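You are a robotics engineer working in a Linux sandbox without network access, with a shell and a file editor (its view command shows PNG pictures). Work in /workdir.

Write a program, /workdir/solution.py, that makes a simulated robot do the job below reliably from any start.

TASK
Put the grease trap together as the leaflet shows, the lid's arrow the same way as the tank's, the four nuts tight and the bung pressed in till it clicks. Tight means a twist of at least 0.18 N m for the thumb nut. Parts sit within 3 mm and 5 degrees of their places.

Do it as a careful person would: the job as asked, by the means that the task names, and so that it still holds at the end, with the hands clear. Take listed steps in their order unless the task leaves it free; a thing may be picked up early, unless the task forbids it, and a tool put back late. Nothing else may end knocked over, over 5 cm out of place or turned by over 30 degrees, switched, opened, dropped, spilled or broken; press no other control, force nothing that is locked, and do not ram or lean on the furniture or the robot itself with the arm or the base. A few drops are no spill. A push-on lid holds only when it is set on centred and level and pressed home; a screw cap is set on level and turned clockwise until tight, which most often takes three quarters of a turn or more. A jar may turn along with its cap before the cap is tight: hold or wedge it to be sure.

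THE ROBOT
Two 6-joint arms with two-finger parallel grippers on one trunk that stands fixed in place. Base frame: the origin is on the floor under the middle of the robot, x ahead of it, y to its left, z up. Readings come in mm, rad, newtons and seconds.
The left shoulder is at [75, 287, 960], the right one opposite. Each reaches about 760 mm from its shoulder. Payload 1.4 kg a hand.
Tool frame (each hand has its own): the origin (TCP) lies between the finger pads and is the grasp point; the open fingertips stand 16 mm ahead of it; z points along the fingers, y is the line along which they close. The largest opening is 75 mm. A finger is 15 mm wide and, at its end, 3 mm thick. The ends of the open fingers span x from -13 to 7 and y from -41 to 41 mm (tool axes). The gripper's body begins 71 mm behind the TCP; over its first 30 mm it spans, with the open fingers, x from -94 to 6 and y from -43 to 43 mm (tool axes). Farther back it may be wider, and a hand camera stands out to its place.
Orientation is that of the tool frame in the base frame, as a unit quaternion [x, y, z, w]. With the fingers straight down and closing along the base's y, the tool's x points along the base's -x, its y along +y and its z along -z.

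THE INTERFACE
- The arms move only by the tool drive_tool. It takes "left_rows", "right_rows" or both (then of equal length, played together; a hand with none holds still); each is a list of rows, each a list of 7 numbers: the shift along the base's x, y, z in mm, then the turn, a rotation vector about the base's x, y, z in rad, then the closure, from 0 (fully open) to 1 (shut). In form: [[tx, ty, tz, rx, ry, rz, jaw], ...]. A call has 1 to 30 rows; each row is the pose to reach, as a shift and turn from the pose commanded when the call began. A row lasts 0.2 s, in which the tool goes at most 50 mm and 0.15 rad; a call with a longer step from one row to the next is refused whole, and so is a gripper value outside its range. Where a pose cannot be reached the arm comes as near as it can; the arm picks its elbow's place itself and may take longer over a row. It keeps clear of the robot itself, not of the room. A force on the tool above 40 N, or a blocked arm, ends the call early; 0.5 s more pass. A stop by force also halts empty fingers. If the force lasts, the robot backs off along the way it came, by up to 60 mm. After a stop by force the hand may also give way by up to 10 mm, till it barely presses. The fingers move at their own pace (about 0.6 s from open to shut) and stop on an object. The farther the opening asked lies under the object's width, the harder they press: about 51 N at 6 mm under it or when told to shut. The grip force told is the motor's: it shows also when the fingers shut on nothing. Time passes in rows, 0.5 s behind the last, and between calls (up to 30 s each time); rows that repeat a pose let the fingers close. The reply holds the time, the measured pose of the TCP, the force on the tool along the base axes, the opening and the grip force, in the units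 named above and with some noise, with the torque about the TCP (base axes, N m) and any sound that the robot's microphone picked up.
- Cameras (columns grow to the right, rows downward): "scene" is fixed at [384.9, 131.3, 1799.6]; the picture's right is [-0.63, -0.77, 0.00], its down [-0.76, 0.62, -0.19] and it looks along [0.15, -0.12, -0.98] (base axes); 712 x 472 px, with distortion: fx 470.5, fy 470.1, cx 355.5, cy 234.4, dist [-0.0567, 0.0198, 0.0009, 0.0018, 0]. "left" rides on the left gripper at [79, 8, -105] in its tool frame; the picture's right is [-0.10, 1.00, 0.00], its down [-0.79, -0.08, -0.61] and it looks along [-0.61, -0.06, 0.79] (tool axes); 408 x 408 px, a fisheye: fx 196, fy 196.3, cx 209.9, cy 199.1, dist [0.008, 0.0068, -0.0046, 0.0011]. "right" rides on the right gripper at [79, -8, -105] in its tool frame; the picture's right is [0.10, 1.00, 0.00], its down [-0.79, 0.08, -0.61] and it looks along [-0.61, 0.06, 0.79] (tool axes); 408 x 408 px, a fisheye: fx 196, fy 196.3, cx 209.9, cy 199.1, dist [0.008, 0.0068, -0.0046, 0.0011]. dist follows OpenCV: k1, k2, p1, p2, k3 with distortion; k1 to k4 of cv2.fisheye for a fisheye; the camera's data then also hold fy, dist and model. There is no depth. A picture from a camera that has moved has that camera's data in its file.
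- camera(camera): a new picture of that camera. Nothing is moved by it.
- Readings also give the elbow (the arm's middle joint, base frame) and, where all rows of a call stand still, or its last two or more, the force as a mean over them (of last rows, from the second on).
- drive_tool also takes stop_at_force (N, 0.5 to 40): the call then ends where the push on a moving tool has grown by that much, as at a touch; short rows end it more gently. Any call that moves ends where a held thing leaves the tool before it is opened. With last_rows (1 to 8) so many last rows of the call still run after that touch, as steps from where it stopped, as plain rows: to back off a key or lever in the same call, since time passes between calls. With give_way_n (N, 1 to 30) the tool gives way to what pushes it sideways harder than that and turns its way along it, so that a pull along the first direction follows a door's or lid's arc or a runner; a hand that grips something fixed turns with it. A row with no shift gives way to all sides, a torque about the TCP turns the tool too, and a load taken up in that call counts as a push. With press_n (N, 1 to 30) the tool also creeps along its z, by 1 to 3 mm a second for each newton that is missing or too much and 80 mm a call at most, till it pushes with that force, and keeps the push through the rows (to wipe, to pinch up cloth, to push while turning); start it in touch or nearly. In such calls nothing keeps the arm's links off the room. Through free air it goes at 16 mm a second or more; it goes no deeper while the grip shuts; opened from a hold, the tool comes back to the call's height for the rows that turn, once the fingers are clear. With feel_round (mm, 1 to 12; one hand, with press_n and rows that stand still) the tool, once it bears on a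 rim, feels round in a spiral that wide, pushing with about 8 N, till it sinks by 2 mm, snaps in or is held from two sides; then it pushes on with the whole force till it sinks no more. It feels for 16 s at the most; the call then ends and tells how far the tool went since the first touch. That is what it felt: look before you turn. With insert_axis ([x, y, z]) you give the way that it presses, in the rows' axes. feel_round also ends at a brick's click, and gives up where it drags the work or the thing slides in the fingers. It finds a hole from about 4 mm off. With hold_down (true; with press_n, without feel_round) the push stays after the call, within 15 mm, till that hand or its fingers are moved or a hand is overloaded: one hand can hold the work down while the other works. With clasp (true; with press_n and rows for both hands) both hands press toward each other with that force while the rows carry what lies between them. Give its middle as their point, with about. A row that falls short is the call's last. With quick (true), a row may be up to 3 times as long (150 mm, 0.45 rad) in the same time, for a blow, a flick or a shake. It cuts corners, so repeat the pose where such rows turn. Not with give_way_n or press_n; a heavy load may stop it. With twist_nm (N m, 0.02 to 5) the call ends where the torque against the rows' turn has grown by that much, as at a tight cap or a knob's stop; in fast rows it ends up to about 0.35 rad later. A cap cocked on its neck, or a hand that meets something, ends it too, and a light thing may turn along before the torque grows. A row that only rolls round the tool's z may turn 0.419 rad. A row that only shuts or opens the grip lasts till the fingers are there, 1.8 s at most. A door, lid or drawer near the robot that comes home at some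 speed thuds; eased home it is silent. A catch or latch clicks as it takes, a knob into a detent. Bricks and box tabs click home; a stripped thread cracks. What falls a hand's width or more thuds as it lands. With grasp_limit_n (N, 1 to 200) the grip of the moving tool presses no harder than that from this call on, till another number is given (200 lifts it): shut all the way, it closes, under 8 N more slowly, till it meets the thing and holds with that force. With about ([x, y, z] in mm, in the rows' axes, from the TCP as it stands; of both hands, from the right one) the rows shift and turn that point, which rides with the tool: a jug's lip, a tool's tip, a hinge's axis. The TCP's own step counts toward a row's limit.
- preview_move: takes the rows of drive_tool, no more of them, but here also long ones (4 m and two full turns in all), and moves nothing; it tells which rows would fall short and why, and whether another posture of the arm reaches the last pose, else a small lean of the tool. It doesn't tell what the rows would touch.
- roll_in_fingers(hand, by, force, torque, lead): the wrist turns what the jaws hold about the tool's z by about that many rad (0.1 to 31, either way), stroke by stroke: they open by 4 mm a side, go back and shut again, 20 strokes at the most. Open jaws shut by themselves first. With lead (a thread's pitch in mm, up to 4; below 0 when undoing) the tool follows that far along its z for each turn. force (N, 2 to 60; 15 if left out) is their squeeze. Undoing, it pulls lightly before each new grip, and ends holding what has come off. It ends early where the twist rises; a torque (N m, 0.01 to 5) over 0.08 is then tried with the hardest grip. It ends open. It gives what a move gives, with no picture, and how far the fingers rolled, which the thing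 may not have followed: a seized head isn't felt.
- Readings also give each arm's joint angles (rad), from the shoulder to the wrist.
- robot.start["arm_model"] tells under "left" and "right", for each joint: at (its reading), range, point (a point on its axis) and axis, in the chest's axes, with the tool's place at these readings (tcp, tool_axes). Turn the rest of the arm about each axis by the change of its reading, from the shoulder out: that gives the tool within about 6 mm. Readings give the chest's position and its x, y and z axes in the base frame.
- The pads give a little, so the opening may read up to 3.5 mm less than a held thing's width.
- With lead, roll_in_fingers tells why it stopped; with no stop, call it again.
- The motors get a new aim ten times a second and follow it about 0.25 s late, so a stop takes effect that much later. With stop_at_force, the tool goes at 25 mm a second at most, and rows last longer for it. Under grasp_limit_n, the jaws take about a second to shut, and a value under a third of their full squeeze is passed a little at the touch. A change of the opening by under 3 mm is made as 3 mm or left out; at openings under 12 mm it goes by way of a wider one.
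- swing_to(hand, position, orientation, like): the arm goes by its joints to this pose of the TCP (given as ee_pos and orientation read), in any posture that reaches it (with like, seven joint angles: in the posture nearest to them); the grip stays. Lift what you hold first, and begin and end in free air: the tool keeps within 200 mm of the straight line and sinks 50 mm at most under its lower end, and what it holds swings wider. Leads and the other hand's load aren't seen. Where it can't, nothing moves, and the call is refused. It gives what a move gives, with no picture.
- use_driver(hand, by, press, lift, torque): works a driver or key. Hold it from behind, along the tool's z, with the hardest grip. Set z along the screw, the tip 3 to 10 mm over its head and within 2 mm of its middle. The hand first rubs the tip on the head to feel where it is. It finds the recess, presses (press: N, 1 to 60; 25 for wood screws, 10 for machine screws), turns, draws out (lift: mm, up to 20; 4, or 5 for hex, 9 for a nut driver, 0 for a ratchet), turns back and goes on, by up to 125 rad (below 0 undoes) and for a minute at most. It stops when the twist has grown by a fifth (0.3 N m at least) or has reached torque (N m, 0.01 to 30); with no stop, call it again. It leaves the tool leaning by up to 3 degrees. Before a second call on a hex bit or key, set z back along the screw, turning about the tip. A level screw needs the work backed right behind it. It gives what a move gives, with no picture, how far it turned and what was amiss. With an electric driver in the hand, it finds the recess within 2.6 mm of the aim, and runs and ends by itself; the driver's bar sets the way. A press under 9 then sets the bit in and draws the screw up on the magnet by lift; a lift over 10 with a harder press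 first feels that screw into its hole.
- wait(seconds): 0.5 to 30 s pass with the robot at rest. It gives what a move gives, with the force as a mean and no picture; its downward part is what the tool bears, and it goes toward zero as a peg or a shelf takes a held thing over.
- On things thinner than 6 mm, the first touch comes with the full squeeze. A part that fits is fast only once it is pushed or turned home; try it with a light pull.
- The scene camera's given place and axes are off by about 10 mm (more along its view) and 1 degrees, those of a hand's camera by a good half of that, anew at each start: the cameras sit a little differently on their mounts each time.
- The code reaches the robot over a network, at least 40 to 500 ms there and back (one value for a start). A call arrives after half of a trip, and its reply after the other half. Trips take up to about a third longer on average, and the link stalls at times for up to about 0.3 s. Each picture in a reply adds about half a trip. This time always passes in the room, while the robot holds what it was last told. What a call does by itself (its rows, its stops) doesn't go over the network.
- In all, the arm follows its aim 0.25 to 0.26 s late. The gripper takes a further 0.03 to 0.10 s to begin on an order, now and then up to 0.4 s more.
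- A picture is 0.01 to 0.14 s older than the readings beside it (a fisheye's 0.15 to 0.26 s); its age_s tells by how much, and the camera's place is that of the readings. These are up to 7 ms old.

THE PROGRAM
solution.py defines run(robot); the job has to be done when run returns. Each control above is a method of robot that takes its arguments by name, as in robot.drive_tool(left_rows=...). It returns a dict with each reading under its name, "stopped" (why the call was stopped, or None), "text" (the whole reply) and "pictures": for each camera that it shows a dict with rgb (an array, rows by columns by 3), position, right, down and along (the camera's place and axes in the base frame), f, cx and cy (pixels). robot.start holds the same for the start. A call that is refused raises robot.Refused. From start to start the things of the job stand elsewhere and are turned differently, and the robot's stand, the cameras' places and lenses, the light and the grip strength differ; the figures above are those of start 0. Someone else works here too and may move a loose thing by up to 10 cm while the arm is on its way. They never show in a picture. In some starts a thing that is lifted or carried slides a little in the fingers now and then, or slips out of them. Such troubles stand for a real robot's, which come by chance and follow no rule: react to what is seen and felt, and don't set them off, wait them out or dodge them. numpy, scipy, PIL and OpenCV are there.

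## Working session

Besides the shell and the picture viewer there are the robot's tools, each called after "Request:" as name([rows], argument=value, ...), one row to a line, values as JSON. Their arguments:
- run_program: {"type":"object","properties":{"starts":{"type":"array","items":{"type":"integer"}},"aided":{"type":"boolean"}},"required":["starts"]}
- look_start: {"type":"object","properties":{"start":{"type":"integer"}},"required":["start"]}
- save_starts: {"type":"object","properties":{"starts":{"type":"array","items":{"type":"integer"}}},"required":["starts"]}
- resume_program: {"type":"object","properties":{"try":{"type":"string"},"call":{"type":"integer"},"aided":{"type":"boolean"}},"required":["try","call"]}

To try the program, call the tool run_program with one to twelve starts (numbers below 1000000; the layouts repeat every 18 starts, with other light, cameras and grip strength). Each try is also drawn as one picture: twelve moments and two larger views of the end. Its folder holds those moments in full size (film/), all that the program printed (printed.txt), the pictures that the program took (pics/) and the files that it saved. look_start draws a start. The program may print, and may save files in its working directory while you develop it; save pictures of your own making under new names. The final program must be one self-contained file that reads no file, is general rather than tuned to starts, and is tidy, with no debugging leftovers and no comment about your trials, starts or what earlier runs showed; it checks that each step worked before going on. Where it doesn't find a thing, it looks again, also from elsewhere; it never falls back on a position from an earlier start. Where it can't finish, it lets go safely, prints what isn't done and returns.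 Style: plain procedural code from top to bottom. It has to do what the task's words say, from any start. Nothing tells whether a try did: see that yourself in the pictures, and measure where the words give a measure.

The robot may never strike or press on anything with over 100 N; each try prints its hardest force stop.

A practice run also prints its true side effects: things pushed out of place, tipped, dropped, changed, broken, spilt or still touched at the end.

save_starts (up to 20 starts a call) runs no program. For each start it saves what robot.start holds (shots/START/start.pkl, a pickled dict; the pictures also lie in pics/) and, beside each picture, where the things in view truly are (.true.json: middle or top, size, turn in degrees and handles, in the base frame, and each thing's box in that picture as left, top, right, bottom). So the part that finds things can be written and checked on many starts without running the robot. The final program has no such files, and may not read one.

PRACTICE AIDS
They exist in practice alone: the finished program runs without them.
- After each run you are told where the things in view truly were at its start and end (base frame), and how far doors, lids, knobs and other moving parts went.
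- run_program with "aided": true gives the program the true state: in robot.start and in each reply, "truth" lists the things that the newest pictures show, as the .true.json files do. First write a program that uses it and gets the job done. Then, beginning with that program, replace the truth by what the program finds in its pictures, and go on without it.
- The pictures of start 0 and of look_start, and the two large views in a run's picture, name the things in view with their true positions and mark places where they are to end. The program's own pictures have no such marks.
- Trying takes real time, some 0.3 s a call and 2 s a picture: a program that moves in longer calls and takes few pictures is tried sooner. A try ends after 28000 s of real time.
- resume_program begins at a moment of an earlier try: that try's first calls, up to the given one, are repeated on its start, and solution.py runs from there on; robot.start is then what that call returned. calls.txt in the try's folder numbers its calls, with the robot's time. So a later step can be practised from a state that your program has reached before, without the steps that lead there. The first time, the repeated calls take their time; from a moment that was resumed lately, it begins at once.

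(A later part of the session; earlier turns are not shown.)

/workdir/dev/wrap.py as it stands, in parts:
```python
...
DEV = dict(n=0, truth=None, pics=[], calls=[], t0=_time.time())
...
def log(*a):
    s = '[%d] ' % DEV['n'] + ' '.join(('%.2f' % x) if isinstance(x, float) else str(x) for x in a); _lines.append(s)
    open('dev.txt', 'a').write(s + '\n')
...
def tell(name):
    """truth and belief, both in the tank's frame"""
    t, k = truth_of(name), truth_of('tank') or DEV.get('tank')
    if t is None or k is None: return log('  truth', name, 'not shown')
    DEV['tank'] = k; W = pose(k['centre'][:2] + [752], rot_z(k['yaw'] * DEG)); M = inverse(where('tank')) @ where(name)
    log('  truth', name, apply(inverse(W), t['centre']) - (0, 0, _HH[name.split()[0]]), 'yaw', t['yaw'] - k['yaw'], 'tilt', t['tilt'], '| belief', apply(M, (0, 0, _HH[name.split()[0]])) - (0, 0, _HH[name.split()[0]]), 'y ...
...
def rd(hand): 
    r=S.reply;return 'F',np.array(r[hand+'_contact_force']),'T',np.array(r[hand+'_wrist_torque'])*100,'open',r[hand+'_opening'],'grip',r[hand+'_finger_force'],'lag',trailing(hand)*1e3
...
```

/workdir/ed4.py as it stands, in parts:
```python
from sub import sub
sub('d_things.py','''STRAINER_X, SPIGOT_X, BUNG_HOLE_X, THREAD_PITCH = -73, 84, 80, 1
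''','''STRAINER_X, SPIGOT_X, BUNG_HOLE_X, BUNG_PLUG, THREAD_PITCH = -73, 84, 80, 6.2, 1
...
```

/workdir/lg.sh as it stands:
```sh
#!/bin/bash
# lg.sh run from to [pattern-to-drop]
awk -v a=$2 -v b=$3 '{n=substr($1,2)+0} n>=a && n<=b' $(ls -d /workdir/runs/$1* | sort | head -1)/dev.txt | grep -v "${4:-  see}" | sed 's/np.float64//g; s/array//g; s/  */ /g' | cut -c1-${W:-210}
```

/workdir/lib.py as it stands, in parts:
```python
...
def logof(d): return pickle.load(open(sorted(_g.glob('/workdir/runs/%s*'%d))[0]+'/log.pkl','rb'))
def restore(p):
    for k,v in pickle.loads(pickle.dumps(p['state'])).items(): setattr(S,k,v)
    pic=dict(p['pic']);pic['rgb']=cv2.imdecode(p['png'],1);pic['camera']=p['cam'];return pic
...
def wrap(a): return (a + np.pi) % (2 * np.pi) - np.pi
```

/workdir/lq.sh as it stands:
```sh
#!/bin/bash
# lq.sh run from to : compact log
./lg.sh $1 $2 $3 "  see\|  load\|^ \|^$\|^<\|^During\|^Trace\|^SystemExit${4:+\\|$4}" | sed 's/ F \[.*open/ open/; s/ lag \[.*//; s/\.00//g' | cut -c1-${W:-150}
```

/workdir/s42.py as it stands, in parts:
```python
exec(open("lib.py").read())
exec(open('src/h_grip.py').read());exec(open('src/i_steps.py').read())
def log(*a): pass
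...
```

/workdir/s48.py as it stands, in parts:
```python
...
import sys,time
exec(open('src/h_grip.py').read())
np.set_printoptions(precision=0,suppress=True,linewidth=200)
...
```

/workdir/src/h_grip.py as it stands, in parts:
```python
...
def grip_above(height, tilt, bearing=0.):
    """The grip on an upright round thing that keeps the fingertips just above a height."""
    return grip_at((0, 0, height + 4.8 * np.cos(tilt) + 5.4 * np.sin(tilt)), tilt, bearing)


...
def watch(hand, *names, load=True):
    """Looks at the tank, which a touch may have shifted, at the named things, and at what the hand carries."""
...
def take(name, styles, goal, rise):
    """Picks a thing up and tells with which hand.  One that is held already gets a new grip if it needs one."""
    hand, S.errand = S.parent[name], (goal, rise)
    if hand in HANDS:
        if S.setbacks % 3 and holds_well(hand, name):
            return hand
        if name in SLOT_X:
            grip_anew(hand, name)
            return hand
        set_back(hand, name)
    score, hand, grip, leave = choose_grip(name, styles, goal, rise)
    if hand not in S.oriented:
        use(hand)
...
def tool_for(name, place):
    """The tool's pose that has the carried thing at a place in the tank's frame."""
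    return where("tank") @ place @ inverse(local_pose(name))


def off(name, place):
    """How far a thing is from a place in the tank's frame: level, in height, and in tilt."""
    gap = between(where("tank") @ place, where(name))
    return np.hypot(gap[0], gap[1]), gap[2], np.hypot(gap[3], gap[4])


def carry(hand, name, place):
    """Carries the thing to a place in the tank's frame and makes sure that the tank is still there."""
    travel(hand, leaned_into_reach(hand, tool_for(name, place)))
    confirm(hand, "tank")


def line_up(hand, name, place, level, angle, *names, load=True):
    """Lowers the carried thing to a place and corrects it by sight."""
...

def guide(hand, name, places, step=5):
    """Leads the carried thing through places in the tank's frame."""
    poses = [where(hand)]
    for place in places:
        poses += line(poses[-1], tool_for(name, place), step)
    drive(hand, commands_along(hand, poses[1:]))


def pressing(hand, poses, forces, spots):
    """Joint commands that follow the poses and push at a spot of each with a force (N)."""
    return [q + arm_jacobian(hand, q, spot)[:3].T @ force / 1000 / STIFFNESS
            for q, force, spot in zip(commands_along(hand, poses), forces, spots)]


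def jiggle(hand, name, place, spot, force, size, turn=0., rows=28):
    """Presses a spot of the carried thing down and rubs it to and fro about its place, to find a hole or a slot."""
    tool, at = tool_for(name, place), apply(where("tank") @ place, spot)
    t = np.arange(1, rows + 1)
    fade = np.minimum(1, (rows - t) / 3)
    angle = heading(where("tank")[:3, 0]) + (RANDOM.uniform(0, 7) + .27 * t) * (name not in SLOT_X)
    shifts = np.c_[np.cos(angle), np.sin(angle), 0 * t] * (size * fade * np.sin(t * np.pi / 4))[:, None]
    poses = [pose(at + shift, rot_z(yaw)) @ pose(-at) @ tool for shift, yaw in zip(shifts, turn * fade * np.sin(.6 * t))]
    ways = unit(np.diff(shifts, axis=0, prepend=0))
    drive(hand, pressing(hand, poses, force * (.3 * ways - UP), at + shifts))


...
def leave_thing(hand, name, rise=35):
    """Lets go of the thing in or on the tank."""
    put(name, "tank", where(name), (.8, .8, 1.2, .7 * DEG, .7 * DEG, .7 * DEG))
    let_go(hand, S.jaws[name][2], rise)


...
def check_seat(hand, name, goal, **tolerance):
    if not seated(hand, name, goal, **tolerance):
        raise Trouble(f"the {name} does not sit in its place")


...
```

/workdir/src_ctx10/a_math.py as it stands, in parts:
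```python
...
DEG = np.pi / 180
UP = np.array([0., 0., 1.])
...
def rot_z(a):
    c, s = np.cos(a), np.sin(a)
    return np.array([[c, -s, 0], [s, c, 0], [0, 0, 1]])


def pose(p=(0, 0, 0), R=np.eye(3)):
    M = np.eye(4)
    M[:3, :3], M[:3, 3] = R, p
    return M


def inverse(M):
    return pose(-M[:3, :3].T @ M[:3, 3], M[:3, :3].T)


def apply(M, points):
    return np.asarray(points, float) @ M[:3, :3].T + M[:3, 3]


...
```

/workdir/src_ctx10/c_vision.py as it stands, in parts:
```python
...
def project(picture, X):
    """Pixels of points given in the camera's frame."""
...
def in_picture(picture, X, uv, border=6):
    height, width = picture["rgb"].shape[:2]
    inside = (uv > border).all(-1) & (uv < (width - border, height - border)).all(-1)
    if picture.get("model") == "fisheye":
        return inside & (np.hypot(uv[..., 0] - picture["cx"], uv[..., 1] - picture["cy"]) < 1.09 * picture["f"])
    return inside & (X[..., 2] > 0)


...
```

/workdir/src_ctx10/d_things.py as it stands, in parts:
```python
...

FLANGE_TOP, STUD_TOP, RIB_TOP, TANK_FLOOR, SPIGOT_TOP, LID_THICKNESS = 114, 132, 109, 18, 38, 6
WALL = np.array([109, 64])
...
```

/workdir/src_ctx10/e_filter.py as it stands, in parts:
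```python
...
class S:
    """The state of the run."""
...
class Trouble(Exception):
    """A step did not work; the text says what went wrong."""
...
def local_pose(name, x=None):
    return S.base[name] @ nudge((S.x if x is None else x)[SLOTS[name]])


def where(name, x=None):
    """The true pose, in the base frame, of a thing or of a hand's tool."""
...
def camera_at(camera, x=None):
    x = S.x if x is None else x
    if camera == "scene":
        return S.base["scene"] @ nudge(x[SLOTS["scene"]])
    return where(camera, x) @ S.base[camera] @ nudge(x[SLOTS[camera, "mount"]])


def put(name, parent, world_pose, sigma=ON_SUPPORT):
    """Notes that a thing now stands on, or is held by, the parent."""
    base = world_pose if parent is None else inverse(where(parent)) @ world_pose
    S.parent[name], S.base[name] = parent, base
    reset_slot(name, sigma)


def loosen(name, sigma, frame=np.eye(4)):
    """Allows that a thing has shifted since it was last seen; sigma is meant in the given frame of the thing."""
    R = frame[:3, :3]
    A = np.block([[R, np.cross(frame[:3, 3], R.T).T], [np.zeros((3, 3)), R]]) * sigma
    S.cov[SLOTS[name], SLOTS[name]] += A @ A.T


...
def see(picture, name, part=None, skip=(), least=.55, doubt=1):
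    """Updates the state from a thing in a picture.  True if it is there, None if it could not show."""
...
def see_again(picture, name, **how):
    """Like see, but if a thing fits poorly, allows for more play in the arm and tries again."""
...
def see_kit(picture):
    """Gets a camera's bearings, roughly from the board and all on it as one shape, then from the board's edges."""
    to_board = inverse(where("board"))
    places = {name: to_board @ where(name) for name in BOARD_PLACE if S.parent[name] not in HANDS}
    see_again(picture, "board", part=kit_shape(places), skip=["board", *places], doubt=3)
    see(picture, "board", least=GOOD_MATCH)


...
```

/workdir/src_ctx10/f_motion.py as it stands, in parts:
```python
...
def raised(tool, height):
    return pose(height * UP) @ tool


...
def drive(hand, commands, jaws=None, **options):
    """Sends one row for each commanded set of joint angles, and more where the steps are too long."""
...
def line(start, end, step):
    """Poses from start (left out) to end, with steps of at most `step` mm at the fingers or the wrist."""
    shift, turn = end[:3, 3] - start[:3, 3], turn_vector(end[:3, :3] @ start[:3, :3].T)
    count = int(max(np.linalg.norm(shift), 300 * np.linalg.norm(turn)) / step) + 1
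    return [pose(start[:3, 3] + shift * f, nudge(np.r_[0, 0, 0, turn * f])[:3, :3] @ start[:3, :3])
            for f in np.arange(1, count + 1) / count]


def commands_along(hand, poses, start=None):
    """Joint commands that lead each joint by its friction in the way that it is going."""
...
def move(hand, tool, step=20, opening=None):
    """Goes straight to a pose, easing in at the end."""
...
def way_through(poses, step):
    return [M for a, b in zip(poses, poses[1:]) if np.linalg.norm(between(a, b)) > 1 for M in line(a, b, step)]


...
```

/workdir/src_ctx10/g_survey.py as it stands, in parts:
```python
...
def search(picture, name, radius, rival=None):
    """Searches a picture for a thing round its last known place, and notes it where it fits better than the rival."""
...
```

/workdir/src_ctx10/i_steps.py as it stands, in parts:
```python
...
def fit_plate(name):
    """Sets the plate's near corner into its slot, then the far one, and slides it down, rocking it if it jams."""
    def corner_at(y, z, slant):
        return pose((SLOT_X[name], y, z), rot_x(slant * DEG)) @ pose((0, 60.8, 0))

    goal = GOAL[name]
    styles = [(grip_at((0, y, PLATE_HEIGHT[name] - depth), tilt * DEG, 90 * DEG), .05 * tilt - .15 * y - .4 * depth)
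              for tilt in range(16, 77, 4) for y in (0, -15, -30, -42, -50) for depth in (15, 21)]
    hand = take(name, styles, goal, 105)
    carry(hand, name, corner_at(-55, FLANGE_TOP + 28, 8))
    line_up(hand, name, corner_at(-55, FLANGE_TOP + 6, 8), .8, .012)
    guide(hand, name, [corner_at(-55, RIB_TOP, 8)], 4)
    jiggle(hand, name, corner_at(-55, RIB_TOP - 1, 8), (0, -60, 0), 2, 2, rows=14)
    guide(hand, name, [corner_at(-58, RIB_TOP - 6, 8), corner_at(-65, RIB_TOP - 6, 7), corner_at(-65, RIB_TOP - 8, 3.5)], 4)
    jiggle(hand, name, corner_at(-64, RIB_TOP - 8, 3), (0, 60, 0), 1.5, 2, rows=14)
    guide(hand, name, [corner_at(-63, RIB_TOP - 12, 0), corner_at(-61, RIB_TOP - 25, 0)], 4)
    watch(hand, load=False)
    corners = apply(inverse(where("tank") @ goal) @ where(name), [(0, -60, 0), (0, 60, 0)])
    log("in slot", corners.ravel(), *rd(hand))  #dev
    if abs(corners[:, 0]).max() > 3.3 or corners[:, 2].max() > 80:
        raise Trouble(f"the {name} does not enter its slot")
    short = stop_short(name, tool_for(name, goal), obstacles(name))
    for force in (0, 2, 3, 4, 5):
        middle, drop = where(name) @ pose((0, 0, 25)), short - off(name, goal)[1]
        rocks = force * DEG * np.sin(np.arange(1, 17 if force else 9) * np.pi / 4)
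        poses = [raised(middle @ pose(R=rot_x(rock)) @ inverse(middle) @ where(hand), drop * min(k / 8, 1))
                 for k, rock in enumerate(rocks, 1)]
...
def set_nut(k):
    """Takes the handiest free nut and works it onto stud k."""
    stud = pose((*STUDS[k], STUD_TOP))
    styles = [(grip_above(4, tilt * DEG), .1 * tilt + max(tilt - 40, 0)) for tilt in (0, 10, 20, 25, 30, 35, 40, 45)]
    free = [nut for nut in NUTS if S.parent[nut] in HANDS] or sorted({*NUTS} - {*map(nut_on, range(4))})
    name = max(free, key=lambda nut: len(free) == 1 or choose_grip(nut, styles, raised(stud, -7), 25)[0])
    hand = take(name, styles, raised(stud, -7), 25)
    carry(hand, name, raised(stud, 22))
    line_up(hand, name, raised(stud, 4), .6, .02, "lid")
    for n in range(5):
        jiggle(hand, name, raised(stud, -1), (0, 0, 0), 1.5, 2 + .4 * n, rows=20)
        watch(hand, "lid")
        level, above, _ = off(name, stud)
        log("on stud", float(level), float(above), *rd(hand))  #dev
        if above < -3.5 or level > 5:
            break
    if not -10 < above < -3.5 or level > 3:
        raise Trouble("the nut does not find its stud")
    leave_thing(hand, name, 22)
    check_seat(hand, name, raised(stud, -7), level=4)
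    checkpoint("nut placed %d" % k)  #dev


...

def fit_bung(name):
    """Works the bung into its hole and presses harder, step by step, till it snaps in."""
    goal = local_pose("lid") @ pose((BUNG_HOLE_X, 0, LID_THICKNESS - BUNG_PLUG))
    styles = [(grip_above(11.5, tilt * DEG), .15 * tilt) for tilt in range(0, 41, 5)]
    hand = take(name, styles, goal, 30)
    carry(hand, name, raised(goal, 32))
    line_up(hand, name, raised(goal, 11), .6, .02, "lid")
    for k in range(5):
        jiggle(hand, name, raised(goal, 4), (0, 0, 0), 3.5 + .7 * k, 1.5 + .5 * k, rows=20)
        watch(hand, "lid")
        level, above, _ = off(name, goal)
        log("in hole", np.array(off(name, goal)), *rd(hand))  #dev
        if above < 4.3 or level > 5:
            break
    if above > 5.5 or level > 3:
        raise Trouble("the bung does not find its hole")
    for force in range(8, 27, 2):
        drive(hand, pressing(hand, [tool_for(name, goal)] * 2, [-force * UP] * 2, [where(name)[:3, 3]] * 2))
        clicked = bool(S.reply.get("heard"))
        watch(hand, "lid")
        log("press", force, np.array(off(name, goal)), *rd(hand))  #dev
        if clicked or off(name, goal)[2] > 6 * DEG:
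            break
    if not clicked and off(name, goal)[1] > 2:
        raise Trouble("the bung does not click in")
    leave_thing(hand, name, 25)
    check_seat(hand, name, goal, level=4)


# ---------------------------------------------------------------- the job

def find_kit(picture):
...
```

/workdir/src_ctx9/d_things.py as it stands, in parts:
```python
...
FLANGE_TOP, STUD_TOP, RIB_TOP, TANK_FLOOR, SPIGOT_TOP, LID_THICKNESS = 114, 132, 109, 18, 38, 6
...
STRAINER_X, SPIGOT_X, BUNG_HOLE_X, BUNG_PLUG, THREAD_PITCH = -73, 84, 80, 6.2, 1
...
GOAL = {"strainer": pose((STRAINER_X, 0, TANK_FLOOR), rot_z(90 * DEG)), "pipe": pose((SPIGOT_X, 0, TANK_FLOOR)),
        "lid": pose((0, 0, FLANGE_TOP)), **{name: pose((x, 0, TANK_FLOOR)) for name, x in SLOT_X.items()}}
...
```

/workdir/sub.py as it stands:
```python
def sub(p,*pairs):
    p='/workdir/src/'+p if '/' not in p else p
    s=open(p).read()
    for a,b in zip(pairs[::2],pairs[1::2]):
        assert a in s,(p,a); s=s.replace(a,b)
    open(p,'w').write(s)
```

```bash
cd /workdir && python3 - <<'E'
from sub import sub
sub('h_grip.py','''def guide(hand, name, places, step=5):
    """Leads the carried thing through places in the tank's frame."""
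    poses = [where(hand)]
    for place in places:
        poses += line(poses[-1], tool_for(name, place), step)
    drive(hand, commands_along(hand, poses[1:]))
''','''def guide(hand, name, places, step=5, spot=(0, 0, 0), push=(0, 0, 0)):
    """Leads the carried thing through places, with a push (N) at a spot of it; places and push in the tank's frame."""
    poses = way_through([where(hand)] + [tool_for(name, place) for place in places], step) or [where(hand)]
    spots = [apply(tool @ local_pose(name), spot) for tool in poses]
    drive(hand, pressing(hand, poses, [where("tank")[:3, :3] @ push] * len(poses), spots))
''','''def jiggle(hand, name, place, spot, force, size, turn=0., rows=28):''','''def jiggle(hand, name, place, spot, force, size, turn=0., rows=28, push=(0, 0, 0)):''',
'''force * (.3 * ways - UP), at + shifts))''','''force * (.3 * ways - UP) + where("tank")[:3, :3] @ push, at + shifts))''',
'''if S.setbacks % 3 and holds_well''','''if S.setbacks % 2 and holds_well''')
sub('d_things.py','= 114, 132, 109, 18, 38, 6','= 114, 132, 106, 18, 38, 6')
sub('i_steps.py','''    carry(hand, name, corner_at(-55, FLANGE_TOP + 28, 8))
    line_up(hand, name, corner_at(-55, FLANGE_TOP + 6, 8), .8, .012)
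    guide(hand, name, [corner_at(-55, RIB_TOP, 8)], 4)
    jiggle(hand, name, corner_at(-55, RIB_TOP - 1, 8), (0, -60, 0), 2, 2, rows=14)
    guide(hand, name, [corner_at(-58, RIB_TOP - 6, 8), corner_at(-65, RIB_TOP - 6, 7), corner_at(-65, RIB_TOP - 8, 3.5)], 4)
    jiggle(hand, name, corner_at(-64, RIB_TOP - 8, 3), (0, 60, 0), 1.5, 2, rows=14)
    guide(hand, name, [corner_at(-63, RIB_TOP - 12, 0), corner_at(-61, RIB_TOP - 25, 0)], 4)
    watch(hand, load=False)
    corners = apply(inverse(where("tank") @ goal) @ where(name), [(0, -60, 0), (0, 60, 0)])
''','''    near, far = (0, -60, 0), (0, 60, 0)
    carry(hand, name, corner_at(-55, FLANGE_TOP + 28, 10))
    line_up(hand, name, corner_at(-55, FLANGE_TOP + 6, 10), .8, .012)
    trace(name)  #dev
    guide(hand, name, [corner_at(-56, RIB_TOP, 10)], 4)
    trace(name)  #dev
    jiggle(hand, name, corner_at(-56, RIB_TOP - 2, 10), near, 2, 2, rows=14, push=(0, -1, 0))
    trace(name)  #dev
    guide(hand, name, [corner_at(-60, RIB_TOP - 10, 10), corner_at(-61, RIB_TOP - 10, 4.5)], 4, near, (0, -2, -1))
    trace(name)  #dev
    jiggle(hand, name, corner_at(-61, RIB_TOP - 10, 3), far, 1.5, 2, rows=14, push=(0, -2, 0))
    trace(name)  #dev
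    guide(hand, name, [corner_at(-61, RIB_TOP - 14, 0), corner_at(-61, RIB_TOP - 23, 0)], 4)
    trace(name)  #dev
    watch(hand, load=False)
    corners = apply(inverse(where("tank") @ goal) @ where(name), [near, far])
''',
'''    if not -10 < above < -3.5 or level > 3:
        raise Trouble("the nut does not find its stud")
    leave_thing(hand, name, 22)
''','''    if not -10 < above < -3.5 or level > 6:
        raise Trouble("the nut does not find its stud")
    leave_thing(hand, name, 22)
    put(name, "tank", where("tank") @ raised(stud, above), (.6, .6, 1.2, .7 * DEG, .7 * DEG, .7 * DEG))
''')
E
cat dev/wrap.py; cat dev/full.py dev/stop.py
```

```text
# ================================================================ development harness (not in the final program)
import pickle as _pk, time as _time, copy as _copy, traceback as _tb, base64 as _b64, zlib as _zl
np.set_printoptions(precision=1, suppress=True, linewidth=220)
DEV = dict(n=0, truth=None, pics=[], calls=[], t0=_time.time())
def _state(): return _copy.deepcopy({k: v for k, v in vars(S).items() if not k.startswith('__') and k not in ('robot', 'picture', 'reply')})
class _Proxy:
    def __init__(s, r): s.r = r; s.start = r.start; s.Refused = r.Refused
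    def __getattr__(s, name):
        f = getattr(s.r, name)
        def call(**k):
            out = f(**k); DEV['n'] += 1
            if out.get('truth') and name == 'camera': DEV['truth'] = out['truth']
            if name == 'camera':
                DEV['pics'].append(dict(n=DEV['n'], cam=k['camera'], pic={a: b for a, b in out['pictures'][k['camera']].items() if a != 'rgb'}, png=cv2.imencode('.png', out['pictures'][k['camera']]['rgb'])[1], state=_state(), truth=out.get('truth'), fits=[], note=DEV.get('note')))
            else:
                DEV['calls'].append(dict(n=DEV['n'], name=name, k=k, out={a: b for a, b in out.items() if a not in ('pictures', 'truth')}, note=DEV.get('note')))
                for l in out['text'].split('\n'):
                    if not any(l.startswith(p) for p in ('stops so far', 'time_s', 'left_', 'right_', 'chest', 'left joints allow', 'right joints allow')) and l.strip(): log('!!', l[:260])
            return out
        return call
_lines = []
def log(*a):
    s = '[%d] ' % DEV['n'] + ' '.join(('%.2f' % x) if isinstance(x, float) else str(x) for x in a); _lines.append(s)
    open('dev.txt', 'a').write(s + '\n')
_tf0 = try_fit
def try_fit(picture, name, *a, **k):
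    fit, seen, H = _tf0(picture, name, *a, **k)
    if DEV['pics']: DEV['pics'][-1]['fits'].append(dict(name=name, seen=seen, **({k: fit[k] for k in ('pose', 'match', 'count', 'matches', 'information', 'score')} | {'uv': fit['samples']['uv']} if fit else {})))
    return fit, seen, H
_see0 = see
def see(picture, name, *a, **k):
    before = inverse(camera_at(picture['camera'])) @ where(name)
    r = _see0(picture, name, *a, **k)
    f = DEV['pics'][-1]['fits'][-1] if DEV['pics'] and DEV['pics'][-1]['fits'] else {}
    log('  see', picture['camera'], name, r, *((f['count'], float(f['match'])) if 'count' in f else ()), between(before, inverse(camera_at(picture['camera'])) @ where(name)) * [1, 1, 1, 57.3, 57.3, 57.3])
    return r
_TN = dict(tank='tank', screen='screen', baffle='baffle', weir='weir', strainer='strainer', pipe='pipe', lid='lid', bung='bung', nut='nut')
_HH = dict(tank=66, screen=45, baffle=46, weir=36, strainer=46, pipe=40, lid=16, bung=12.5, nut=9)
def truth_of(name):
    key = name.split()[0]; c = [t for t in DEV['truth'] or [] if key in t['name'] and 'leaflet' not in t['name']]
    if not c: return None
    p = apply(where(name), (0, 0, _HH[key]))
    return min(c, key=lambda t: np.linalg.norm(np.array(t['centre']) - p))
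def tell(name):
    """truth and belief, both in the tank's frame"""
    t, k = truth_of(name), truth_of('tank') or DEV.get('tank')
    if t is None or k is None: return log('  truth', name, 'not shown')
    DEV['tank'] = k; W = pose(k['centre'][:2] + [752], rot_z(k['yaw'] * DEG)); M = inverse(where('tank')) @ where(name)
    log('  truth', name, apply(inverse(W), t['centre']) - (0, 0, _HH[name.split()[0]]), 'yaw', t['yaw'] - k['yaw'], 'tilt', t['tilt'], '| belief', apply(M, (0, 0, _HH[name.split()[0]])) - (0, 0, _HH[name.split()[0]]), 'yaw %.1f tilt %.1f' % (heading(M[:3, 0]) / DEG, np.arccos(min(M[2, 2], 1)) / DEG))
def checkpoint(label):
    DEV['note'] = label; log('== ' + label, 't=%.0f real=%.0f' % (S.reply['time_s'], _time.time() - DEV['t0']))
    _pk.dump(_state(), open('ck_%d.pkl' % DEV['n'], 'wb'))
RESUME = None
def resumed(robot):
    if RESUME is None: return False
    for k, v in _pk.loads(_zl.decompress(_b64.b64decode(RESUME[1]))).items(): setattr(S, k, v)
    S.robot = robot; DEV['n'] = RESUME[0]; take_reply(robot.wait(seconds=.5)); return True
def _dev_run(main):
    def run(robot):
        robot = _Proxy(robot); DEV['truth'] = robot.start.get('truth')
        try: main(robot)
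        except BaseException as e:
            log('EXC', _tb.format_exc()[-1500:]); print('EXC', repr(e))
        log('end real=%.0f' % (_time.time() - DEV['t0']))
        _pk.dump(dict(pics=DEV['pics'], calls=DEV['calls']), open('log.pkl', 'wb'))
    return run
def rd(hand): 
    r=S.reply;return 'F',np.array(r[hand+'_contact_force']),'T',np.array(r[hand+'_wrist_torque'])*100,'open',r[hand+'_opening'],'grip',r[hand+'_finger_force'],'lag',trailing(hand)*1e3
def rel(name,to='tank'):
    M=inverse(where(to))@where(name);return M[:3,3],'tilt',np.arctan2(M[:2,2],M[2,2])/DEG
_att0=attempt
def attempt(what,*a):
    S.step=what; r=_att0(what,*a)
    if DEV.get('stop')==what: raise SystemExit
    return r
_ck0=checkpoint
def checkpoint(label):
    S.done=label.startswith('done '); _ck0(label)
    DEV['nt']=DEV.get('nt',0)+label.startswith('trouble')
    if DEV.get('stop')==label or DEV['nt']>=DEV.get('troubles',99): raise SystemExit
def resumed_at(robot,steps):
    if not resumed(robot): return 0
    return [s[0] for s in steps].index(S.step)+S.done
_begin0=begin
def begin(robot): return _begin0(robot) if RESUME is None else None
_res0=resumed
def resumed(robot):
    r=_res0(robot)
    if r and not hasattr(S,'jaws'):
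        S.jaws=dict(JAWS); S.first_axes={k:where('board')[:3,:3] for k in S.drawn_from}
    return r
DEV['troubles']=7
DEV['troubles']=4; DEV['stop']='nut placed 3'
```

```bash
cd /workdir && grep -n "== " runs/039_start119/dev.txt | tail -8; W=190 ./lq.sh 039_start119 755 830 "plan\|closing" | head -70
```

```text
1341:[808] == trouble bung t=1320 real=1128
1371:[830] == round bung t=1347 real=1148
1374:[831] == trouble bung t=1348 real=1149
1396:[842] == round bung t=1362 real=1159
1406:[846] == took bung t=1366 real=1163
1503:[886] == trouble bung t=1417 real=1228
1573:[915] == done bung t=1454 real=1282
1574:[916] == done clearing the hands t=1459 real=1283
[756] truth bung [ 80. -1.2 117.5] yaw 15 tilt 2 | belief [ 80.8 -0.5 119.5] yaw 0.2 tilt 0.5
[756] in hole [0.8 5.7 0. ] open 16.40 grip 56.10
[758] truth bung [ 80. -1.2 117.5] yaw 15 tilt 2 | belief [ 80.7 -0.6 119.3] yaw 0.3 tilt 0.5
[758] in hole [0.7 5.5 0. ] open 16.40 grip 56.20
[758] TROUBLE bung the bung does not find its hole
[758] == trouble bung t=1246 real=1035
[759] holds 2.41 7.02 7.04
[762] truth bung [ 78.1 -1.1 144.5] yaw 15 tilt 1 | belief [ 78.4 -0.5 146.2] yaw 0.0 tilt 0.2
[764] truth bung [ 78.1 -1.1 124.5] yaw 15 tilt 1 | belief [ 79. -1.4 126.6] yaw 0.1 tilt 0.3
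[766] SLID
[766] holds 4.50 7.02 -0.16
[766] truth bung [ 79.1 -0.1 125.5] yaw 15 tilt 1 | belief [ 80.6 0.2 129.3] yaw 0.1 tilt 1.2
[771] truth bung [ 78.1 -1.1 120.5] yaw 15 tilt 2 | belief [ 79.5 0. 124.4] yaw 0.2 tilt 0.8
[776] truth bung [ 81. -1.2 120.5] yaw 14 tilt 3 | belief [ 82.6 -0.9 125. ] yaw -1.0 tilt 0.6
[779] truth bung [ 80. -1.2 117.5] yaw 15 tilt 3 | belief [ 81.3 -0.5 121.8] yaw -0.2 tilt 0.3
[779] in hole [1.2 8.1 0. ] open 16.40 grip 56.20
[781] truth bung [ 80. -1.2 117.5] yaw 15 tilt 3 | belief [ 81.5 -0.3 121.7] yaw -0.0 tilt 0.5
[781] in hole [1.5 8. 0. ] open 16.40 grip 55.50
[783] truth bung [ 80. -1.2 117.5] yaw 15 tilt 3 | belief [ 81.5 -0.5 121.5] yaw 0.0 tilt 0.4
[783] in hole [1.5 7.8 0. ] open 16.40 grip 56.20
[785] truth bung [ 80. -1.2 117.5] yaw 15 tilt 3 | belief [ 81.3 -0.3 121.6] yaw 0.0 tilt 0.5
[785] in hole [1.3 7.8 0. ] open 16.40 grip 56.20
[787] truth bung [ 80. -1.2 117.5] yaw 15 tilt 3 | belief [ 81.4 -0.3 121. ] yaw -0.0 tilt 0.4
[787] in hole [1.4 7.3 0. ] open 16.40 grip 56
[787] TROUBLE bung the bung does not find its hole
[787] == trouble bung t=1286 real=1085
[788] holds 4.50 7.01 -0.30
[791] truth bung [ 77.2 1. 146.5] yaw 15 tilt 2 | belief [ 78.6 1.7 150.9] yaw 0.0 tilt 0.8
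[793] truth bung [ 80. -1.2 119.5] yaw 15 tilt 3 | belief [ 81.3 -0.8 123.8] yaw 0.1 tilt 0.4
[798] truth bung [ 79. -1.1 121.5] yaw 14 tilt 3 | belief [ 80.6 -0.7 125.1] yaw -0.3 tilt 0.0
[800] truth bung [ 80. -1.2 117.5] yaw 15 tilt 3 | belief [ 81.2 -0.4 121.6] yaw -0.0 tilt 0.3
[800] in hole [1.1 7.9 0. ] open 16.40 grip 55.90
[802] truth bung [ 80. -1.2 117.5] yaw 15 tilt 3 | belief [ 81.5 -0.4 121.5] yaw -0.1 tilt 0.4
[802] in hole [1.5 7.8 0. ] open 16.40 grip 56.60
[804] truth bung [ 80. -1.2 117.5] yaw 15 tilt 3 | belief [ 81.5 -0.3 121.6] yaw 0.1 tilt 0.3
[804] in hole [1.5 7.9 0. ] open 16.40 grip 56.20
[806] truth bung [ 80. -1.2 117.5] yaw 15 tilt 3 | belief [ 81.3 -0.3 121.3] yaw 0.2 tilt 0.4
[806] in hole [1.4 7.6 0. ] open 16.40 grip 56.60
[808] truth bung [ 80. -1.2 117.5] yaw 15 tilt 3 | belief [ 81.1 -0.3 121.4] yaw 0.1 tilt 0.8
[808] in hole [1.2 7.7 0. ] open 16.40 grip 55.80
[808] TROUBLE bung the bung does not find its hole
[808] == trouble bung t=1320 real=1128
[821] truth bung [ 66.6 -143.7 -0.5] yaw 0 tilt 0 | belief [ 67.4 -143.3 -0. ] yaw -15.2 tilt 0.2
[830] closed in [ 0.1 -0.3 0.1 0.5 -0.4 0.2]
[830] == round bung t=1347 real=1148
```

```bash
cd /workdir && for r in $(ls -d runs/03[3-9]* runs/04*); do if grep -q "] press " $r/dev.txt 2>/dev/null; then echo $r; grep -h "truth bung\|] press \|in hole\|!!\|trouble bung\|done bung" $r/dev.txt | awk '/in hole|press|!!|==/{print prev " || " $0} {prev=$0}' | sed 's/  */ /g; s/truth bung//; s/yaw [-0-9.]* //g; s/ T \[.*//' | tail -12 | cut -c1-190; fi; done
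```

```text
runs/038_start6
[1113]  [ 78.4 2.9 118.5] tilt 5 | belief [ 79.5 -0.1 119.9] tilt 0.4 || [1113] in hole [0.6 7.9 0. ] F [-4.8 -2. 1.5]
[1115]  [ 78.4 2.9 117.5] tilt 5 | belief [ 80.1 -0.6 119.8] tilt 0.4 || [1115] in hole [0.6 7.8 0. ] F [4.5 1.4 4.8]
[1117]  [ 79.3 3.1 118.5] tilt 5 | belief [ 80.4 -0.6 119.7] tilt 0.3 || [1117] in hole [0.7 7.7 0. ] F [-6.7 -2.2 1.6]
[1119]  [ 79.5 2.1 117.5] tilt 5 | belief [ 80.6 -0.8 119.7] tilt 0.7 || [1119] in hole [0.9 7.7 0. ] F [2.6 0.5 3.2]
[1121]  [ 79.5 2.1 117.5] tilt 5 | belief [ 80.9 -1.1 119.5] tilt 0.3 || [1121] in hole [1.4 7.5 0. ] F [4.3 0.6 4.1]
[1121] in hole [1.4 7.5 0. ] F [4.3 0.6 4.1]
[1167]  [ 81.7 0.4 117.5] tilt 3 | belief [ 82.3 -2.8 119.3] tilt 1.5 || [1167] in hole [3.9 7.3 0. ] F [ 0.8 -0.7 3.2]
[1169]  [ 81.9 -0.6 117.5] tilt 4 | belief [ 82.3 -3.1 119.2] tilt 0.5 || [1169] in hole [3.9 7.2 0. ] F [3.6 1.6 5.4]
[1171]  [ 81.7 0.4 117.5] tilt 4 | belief [ 82.5 -2.9 119. ] tilt 0.7 || [1171] in hole [4. 7. 0.] F [-1.4 -1.1 4.9]
[1173]  [ 81.9 -0.6 117.5] tilt 4 | belief [ 82.3 -3. 119.1] tilt 0.4 || [1173] in hole [3.9 7.1 0. ] F [1.3 0.5 6.3]
[1175]  [ 81.7 0.4 117.5] tilt 4 | belief [ 82.7 -3. 119.4] tilt 0.6 || [1175] in hole [4.1 7.4 0. ] F [3.2 1.3 3.5]
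[1175] in hole [4.1 7.4 0. ] F [3.2 1.3 3.5]
runs/039_start119
[894]  [ 80.1 -0.2 117.5] tilt 2 | belief [ 79.9 -0.8 118.6] tilt 0.3 || [894] in hole [0.3 4.8 0. ] F [5.5 2.7 3.3]
[896]  [ 80.1 -0.2 117.5] tilt 3 | belief [ 80. -0.6 118.1] tilt 0.3 || [896] in hole [0.1 4.3 0. ] F [-7.6 -3.8 1.9]
[898]  [ 80.1 -0.2 117.5] tilt 3 | belief [ 80. -0.6 118.3] tilt 0.4 || [898] in hole [0.1 4.6 0. ] F [5.4 3.5 5.7]
[900]  [ 80.1 -0.2 117.5] tilt 3 | belief [ 79.9 -0.7 118.1] tilt 0.1 || [900] in hole [0.2 4.3 0. ] F [-2.1 -3.9 4.5]
[902]  [ 80.1 -0.2 116.5] tilt 2 | belief [ 79.8 -0.8 117.6] tilt 0.3 || [902] press 8 [0.4 3.9 0. ] F [ 4.7 3.2 11.3]
[904]  [ 80.1 -0.2 115.5] tilt 2 | belief [ 80.1 -0.6 116.4] tilt 0.3 || [904] press 10 [0.1 2.6 0. ] F [ 0.9 0.8 11. ]
[906]  [ 80.1 -0.2 115.5] tilt 2 | belief [ 80. -0.8 116.2] tilt 0.2 || [906] press 12 [0.2 2.5 0. ] F [-3.9 -1.1 11.3]
[908]  [ 80.1 -0.2 114.5] tilt 3 | belief [ 79.9 -0.8 115.7] tilt 0.2 || [908] press 14 [0.2 1.9 0. ] F [ 2.6 1.6 16.4]
[910]  [ 80.1 -0.2 114.5] tilt 3 | belief [ 80.3 -0.6 115.4] tilt 0.1 || [910] press 16 [0.2 1.6 0. ] F [-4. -1.6 13.8]
[910] press 16 [0.2 1.6 0. ] F [-4. -1.6 13.8]
[912]  [ 80.1 -0.2 112.5] tilt 3 | belief [ 79.8 -0.8 113.3] tilt 0.2 || [912] press 18 [ 0.3 -0.4 0. ] F [ 0.5 0.2 17.5]
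[915]  [ 80.1 -0.2 112.5] tilt 2 | belief [ 80.6 -0.6 114.8] tilt 0.2 || [915] == done bung t=1454 real=1282
runs/039_start122
[782]  [ 79.2 -0.4 117.5] tilt 4 | belief [ 78. -2. 119.3] tilt 0.7 || [782] in hole [2.3 5.3 0. ] F [4.4 0.7 6.8]
[784]  [ 79.2 -0.4 117.5] tilt 4 | belief [ 78.6 -2.5 119. ] tilt 0.4 || [784] in hole [2.3 5. 0. ] F [-7. -0.7 2.3]
[786]  [ 79.2 -0.4 117.5] tilt 4 | belief [ 78.3 -2.1 119. ] tilt 0.7 || [786] in hole [2.2 5. 0. ] F [-5.2 -1.4 5. ]
[788]  [ 79.2 -0.4 117.5] tilt 4 | belief [ 78.3 -2.3 119. ] tilt 0.5 || [788] in hole [2.3 5. 0. ] F [6.3 0.7 7.8]
[790]  [ 79.2 -0.4 117.5] tilt 4 | belief [ 78.4 -2.4 118.7] tilt 0.5 || [790] in hole [2.3 4.7 0. ] F [0.1 1.6 6.3]
[792]  [ 79.2 -0.4 115.5] tilt 4 | belief [ 78.4 -2.3 117.3] tilt 0.3 || [792] press 8 [2.2 3.3 0. ] F [-1.3 0. 11.6]
[794]  [ 79.2 -0.4 115.5] tilt 4 | belief [ 78.4 -2.1 116.7] tilt 0.1 || [794] press 10 [2. 2.7 0. ] F [-0.1 0. 14.8]
[796]  [ 79.2 -0.4 115.5] tilt 4 | belief [ 78.5 -2.2 116.6] tilt 0.5 || [796] press 12 [2.1 2.6 0. ] F [-5.1 -0.4 12.2]
[796] press 12 [2.1 2.6 0. ] F [-5.1 -0.4 12.2]
[798]  [ 79.2 -0.4 113.5] tilt 4 | belief [ 78.8 -2.4 114.6] tilt 0.4 || [798] press 14 [2.1 0.6 0. ] F [ 2.3 0.2 16. ]
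[801]  [ 80. 0.2 113.5] tilt 2 | belief [ 78.4 -1.5 115.2] tilt 0.6 || [801] == done bung t=1452 real=1118
```

```bash
cd /workdir && python3 - <<'E'
s=open('src/i_steps.py').read()
a=s.index('def fit_bung(name):');b=s.index('\n# ---------------------------------------------------------------- the job')
s=s[:a]+'''def press_home(hand, name, place):
    """Presses the bung down harder and harder while it sinks; tells whether it has snapped in."""
    heights = []
    for force in (1, 5, 9, 12, 14, 16, 18, 20, 22, 24):
        drive(hand, pressing(hand, [tool_for(name, raised(place, 1))] * 2, [-force * UP] * 2, [where(name)[:3, 3]] * 2))
        if S.reply.get("heard"):
            return True
        watch(hand, "lid", load=False)
        heights.append(off(name, place)[1])
        log("press", force, np.array(off(name, place)), *rd(hand))  #dev
        if force > 13 and heights[1] - heights[-1] < 1.2:
            break
    return heights[1] - heights[-1] > 4.2


def fit_bung(name):
    """Sets the bung on its hole and presses it in; if it does not give, tries again a little aside."""
    goal = local_pose("lid") @ pose((BUNG_HOLE_X, 0, LID_THICKNESS - BUNG_PLUG))
    styles = [(grip_above(13, tilt * DEG), .15 * tilt) for tilt in range(0, 41, 5)]
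    hand = take(name, styles, goal, 30)
    carry(hand, name, raised(goal, 32))
    for k in range(7):
        place = goal @ pose(rot_z(2.5 * k) @ (2.4 * min(k, 1), 0, 0))
        place = place @ pose(DEV.get('bung_off', (0, 0, 0)))  #dev
        line_up(hand, name, raised(place, 10), .5, .02, "lid")
        if press_home(hand, name, place):
            break
        move(hand, raised(where(hand), 9), 4)
    else:
        raise Trouble("the bung does not click in")
    leave_thing(hand, name, 25)
    put(name, "tank", where("tank") @ goal, (1, 1, 1.5, 1 * DEG, 1 * DEG, 1 * DEG))
    check_seat(hand, name, goal, level=4)

'''+s[b:]
open('src/i_steps.py','w').write(s)
open('dev/wrap.py','a').write('''def trace(name):
    hand=S.parent[name]; c=apply(inverse(where('tank')@GOAL[name])@where(name),[(0,-60.8,0),(0,60.8,0)])+(0,0,18)
    log('  trace',c.ravel(),*rd(hand)[:2])
    if DEV.get('trace'): S.robot.camera(camera=hand); tell(name)
''')
E
echo "DEV['troubles']=3; DEV['stop']='weir'; DEV['trace']=1" > dev/stop.py; python3 build.py dev/stop.py 039_start116 89
```

```text
/workdir/runs/039_start116
```

Request:
resume_program(try="039_start116", call=89, aided=true)

```text
start 116: the program ran to its end; ended at 226 s after 60 calls; force stops 0; side effects: none; picture: runs/041_start116/film.png
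truly, at the start (base frame, mm): grease trap tank middle [491.0, 412.0, 818.0], turned -50.0 degrees; perforated screen middle [698.0, 207.0, 797.0], turned -50.0 degrees; arched baffle middle [633.0, 283.0, 798.0], turned -50.0 degrees; low weir middle [665.0, 245.0, 788.0], turned -50.0 degrees; crumb strainer middle [542.0, 173.0, 798.0], turned 40.0 degrees; outlet pipe middle [613.0, 89.0, 792.0], turned -50.0 degrees; trap lid middle [289.0, 584.0, 768.0], turned 40.0 degrees; thumb nut middle [298.0, 412.0, 761.0], turned -50.0 degrees; thumb nut middle [337.0, 366.0, 761.0], turned -50.0 degrees; thumb nut middle [376.0, 321.0, 761.0], turned -50.0 degrees; thumb nut middle [415.0, 275.0, 761.0], turned -50.0 degrees; inspection bung middle [454.0, 229.0, 765.0], turned -50.0 degrees; white parts board middle [459.0, 385.0, 754.0], turned -50.0 degrees
truly, at the end (base frame, mm): grease trap tank middle [491.0, 412.0, 818.0], turned -50.0 degrees; perforated screen middle [468.0, 438.0, 815.0], turned -49.0 degrees; arched baffle middle [498.0, 404.0, 816.0], turned -49.0 degrees; low weir middle [526.0, 370.0, 806.0], turned -50.0 degrees; crumb strainer middle [542.0, 173.0, 798.0], turned 40.0 degrees; outlet pipe middle [613.0, 89.0, 792.0], turned -50.0 degrees; trap lid middle [289.0, 584.0, 768.0], turned 40.0 degrees; thumb nut middle [298.0, 412.0, 761.0], turned -50.0 degrees; thumb nut middle [337.0, 366.0, 761.0], turned -50.0 degrees; thumb nut middle [376.0, 321.0, 761.0], turned -50.0 degrees; thumb nut middle [415.0, 275.0, 761.0], turned -50.0 degrees; inspection bung middle [454.0, 229.0, 765.0], turned -50.0 degrees; white parts board middle [459.0, 385.0, 754.0], turned -50.0 degrees; grease trap leaflet middle [641.0, 686.0, 873.0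], turned -45.0 degrees
EXC SystemExit()
```

```bash
cd /workdir && W=170 ./lq.sh 041_start116 89 200 "plan\|closing" | head -70
```

```text
[93] truth weir [-114.9 -1.5 143. ] yaw 1 tilt 1 | belief [-114.6 0.3 143.8] yaw 0.4 tilt 0.5
[95] truth weir [-113.6 0. 129. ] yaw 0 tilt 1 | belief [-113.2 2.2 129.1] yaw -0.2 tilt 0.4
[98] truth weir [-114.1 -2.2 126. ] yaw 0 tilt 0 | belief [-113.3 -0.4 126.4] yaw -0.1 tilt 0.2
[101] truth weir [-112.8 -0.6 113. ] yaw 0 tilt 0 | belief [-113.2 1.8 113.3] yaw -0.3 tilt 0.4
[102] truth weir [-112.8 -0.6 113. ] yaw 0 tilt 0 | belief [-113.2 1.7 114. ] yaw -0.0 tilt 0.0
[117] closed in [ 0.5 0.4 1. 0.4 -1.4 -0.1]
[118] shut open 2 grip 49.80
[119] lifted 0 31.63 [-5.7 -0.1 -0.8 0.1 -0.9 -0.2] open 2 grip 49.90
[122] truth weir [ 55.8 -5.1 153. ] yaw 0 tilt 11 | belief [ 55.8 0.9 155. ] yaw 0.2 tilt 10.7
[124] truth weir [ 57.3 -6.3 129. ] yaw 0 tilt 11 | belief [ 57.3 -0.2 131.2] yaw -0.1 tilt 10.3
[129] truth weir [ 56.1 -7.9 128. ] yaw 0 tilt 10 | belief [ 55.2 -1.7 130.3] yaw 0.1 tilt 10.0
[129] trace [ 0.3 -55.4 120.3 0.1 64.4 141.4] F [ 1.7 1. -2.3]
[130] truth weir [ 56.1 -7.9 128. ] yaw 0 tilt 10 | belief [ 55.2 -1.7 130.3] yaw 0.1 tilt 10.0
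[131] trace [ 0.2 -53.2 108.8 -0.3 66.3 131.4] F [ 0. -0.2 0.5]
[132] truth weir [ 56.7 -7.1 117. ] yaw 0 tilt 11 | belief [ 54.6 -0.2 119.5] yaw 0.1 tilt 10.7
[133] trace [ -0.1 -53.6 103.9 -1.2 66. 126. ] F [3.8 0.1 0.1]
[134] truth weir [ 53.8 -5.9 112. ] yaw 1 tilt 11 | belief [ 54.3 -0.3 114.3] yaw 0.5 tilt 10.4
[135] trace [ 0.4 -54. 100.6 -0.9 66.9 113. ] F [-0.3 1.8 -0.1]
[136] truth weir [ 54.9 -3. 105. ] yaw 1 tilt 6 | belief [ 54.4 2.8 106.6] yaw 0.6 tilt 5.9
[137] trace [ 0.6 -54.6 98.5 -1.1 66.7 107.3] F [ 7.1 1.1 -0.5]
[138] truth weir [ 54.2 -2.4 101. ] yaw 1 tilt 5 | belief [ 54.4 3.5 102.8] yaw 0.8 tilt 4.2
[139] trace [ 0.8 -54.8 87.7 -0.9 66.8 91.1] F [ 1.2 -0.3 1.4]
[140] truth weir [55.4 -0.8 88. ] yaw 1 tilt 2 | belief [54.6 5. 89.4] yaw 0.8 tilt 1.7
[141] truth weir [54.7 -0.2 88. ] yaw 1 tilt 2 | belief [54.7 5.3 89.4] yaw 0.7 tilt 1.7
[141] in slot [ 0.7 -53.7 69.8 -0.7 66.3 73.1] open 2 grip 50
[143] truth weir [55.3 0.6 58. ] yaw 1 tilt 3 | belief [54.9 6.9 58.5] yaw 0.6 tilt 2.7
[143] down 26 0 [ 8.5 40.5 0. ] open 2 grip 50.30
[145] truth weir [54.7 -0.2 39. ] yaw 0 tilt 1 | belief [54.8 7.3 40.5] yaw 0.3 tilt 2.4
[145] down 26 2 [ 8.7 22.5 0. ] open 2 grip 49.70
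[149] truth weir [54.7 -0.2 18. ] yaw 0 tilt 0 | belief [55. -0.1 20.7] yaw -0.1 tilt 0.1
[149] left True [0. 2.7 0.1]
[149] == done weir t=225 real=108
[149] EXC Traceback (most recent call last):
[149] end real=108
```

```bash
cd /workdir && cat > s51.py <<'E'
from lib import *
import sys
tiles=[]
for run,ns in (('039_start119',None),('039_start122',None),('039_start125',None)):
    L=logof(run);c=[]
    for p in L['pics']:
        if p['cam']=='scene' or not p['truth']: continue
        st=p['state']
        if st['parent'].get('screen') not in('tank','board'): continue
        pic=restore(p);M=inverse(camera_at(p['cam']))@where('screen');eye=inverse(M)[:3,3]
        d=eye-(0,0,45);X=apply(M,[(0,0,45)]);uv=project(pic,X)
        if in_picture(pic,X,uv)[0]: c.append((abs(d[0])/np.linalg.norm(d)**2,p['n'],st['parent']['screen'],p))
    for sup in('board','tank'):
        cc=[x for x in c if x[2]==sup]
        if not cc: continue
        _,n,_,p=max(cc,key=lambda x:x[0]);pic=restore(p)
        see_kit(pic);see(pic,'tank');see(pic,'screen')
        M=inverse(camera_at(p['cam']))@where('screen');s=np.sign(inverse(M)[0,3])
        z,y=np.meshgrid(np.arange(100,-10,-.3),np.arange(-72,72,.3),indexing='ij')
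        uv=project(pic,apply(M,np.stack([np.full(y.shape,1.5*s),y,z],-1)))
        im=cv2.remap(pic['rgb'],uv.astype(np.float32),None,cv2.INTER_CUBIC)
        for zz in (0,6,84,90): 
            r=int((100-zz)/.3);im[r,:25]=(255,0,0);im[r,-25:]=(255,0,0)
        for yy in (-60.8,-54.8,54.8,60.8):
            r=int((yy+72)/.3);im[:20,r]=(255,0,0);im[-20:,r]=(255,0,0)
        tiles.append(im);print(run,n,sup,inverse(M)[:3,3].round())
im=np.vstack([np.hstack(tiles[i:i+2]) for i in range(0,len(tiles)-1,2)])
cv2.imwrite('v/a.png',im[...,::-1])
E
python3 s51.py
```

```text
039_start119 12 board [  11. -117.  140.]
039_start119 250 tank [206.  10. 166.]
039_start122 4 board [-371.  -95.  291.]
039_start122 503 tank [144. -58. 147.]
039_start125 4 board [-360. -101.  304.]
039_start125 292 tank [-231. -118.  111.]
```

View /workdir/v/a.png

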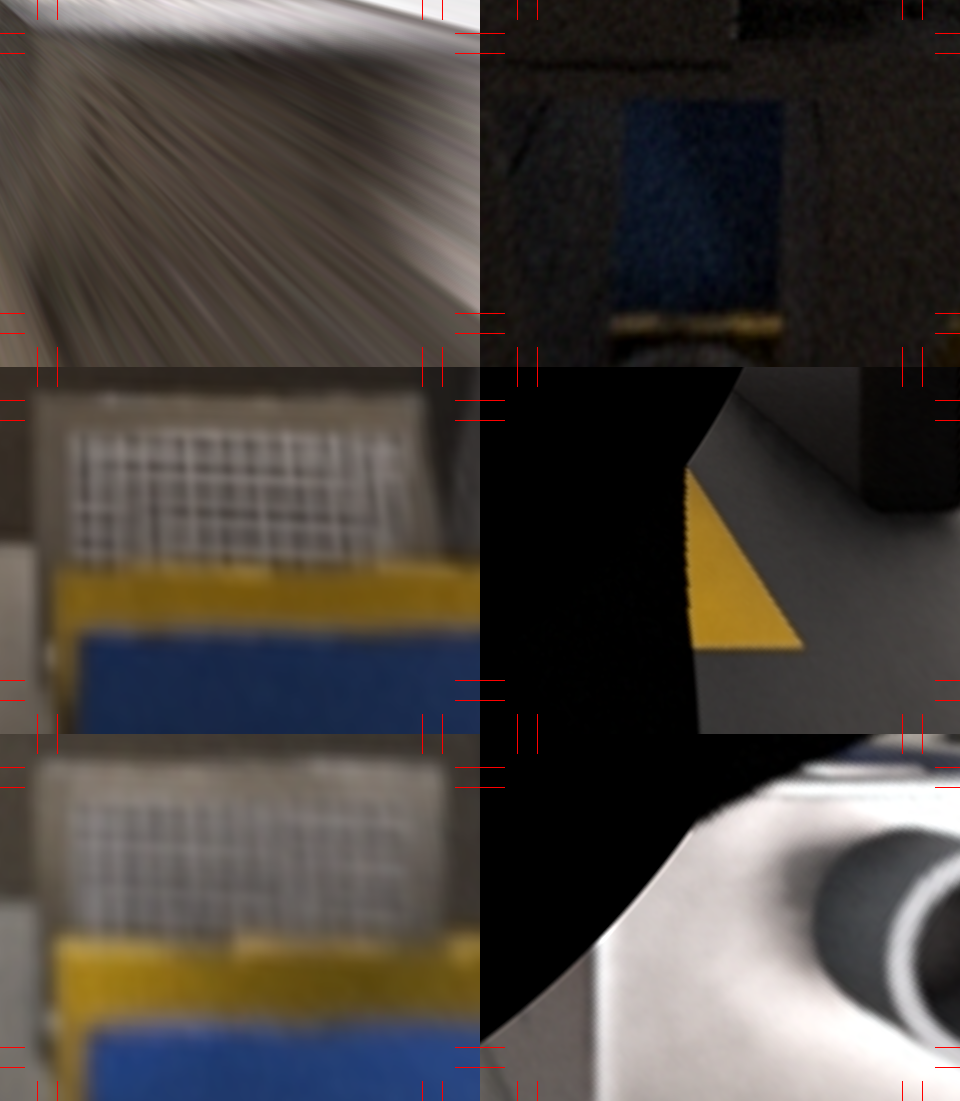

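```bash
cd /workdir && cat > s51.py <<'E'
from lib import *
import sys,re
tiles=[]
for run in ('039_start112','039_start113','039_start116','039_start119','039_start122','039_start125'):
    L=logof(run);txt=open('runs/%s/dev.txt'%run).read()
    n=int(re.search(r'\[(\d+)\] left ',txt).group(1))
    p=[p for p in L['pics'] if p['n']==n][0];pic=restore(p)
    loosen("tank", (.4, .4, 0, 0, 0, .1 * DEG));see_again(pic,'tank')
    M=inverse(camera_at(p['cam']))@where('tank')@GOAL['screen'];s=np.sign(inverse(M)[0,3])
    z,y=np.meshgrid(np.arange(100,-10,-.3),np.arange(-72,72,.3),indexing='ij')
    uv=project(pic,apply(M,np.stack([np.full(y.shape,1.5*s),y,z],-1)))
    im=cv2.remap(pic['rgb'],uv.astype(np.float32),None,cv2.INTER_CUBIC)
    for zz in (0,10,80,90): 
        r=int((100-zz)/.3);im[r,:25]=(255,0,0);im[r,-25:]=(255,0,0)
    for yy in (-60.8,-50.8,50.8,60.8):
        r=int((yy+72)/.3);im[:20,r]=(255,0,0);im[-20:,r]=(255,0,0)
    tiles.append(im);print(run,n,inverse(M)[:3,3].round())
im=np.vstack([np.hstack(tiles[i:i+2]) for i in range(0,len(tiles)-1,2)])
cv2.imwrite('v/a.png',im[...,::-1])
E
python3 s51.py
```

```text
039_start112 41 [ -89. -119.  241.]
039_start113 89 [  88. -151.  246.]
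039_start116 40 [ -75. -144.  260.]
039_start119 71 [  98. -108.  257.]
039_start122 61 [-106. -116.  248.]
039_start125 46 [ -93. -115.  255.]
```

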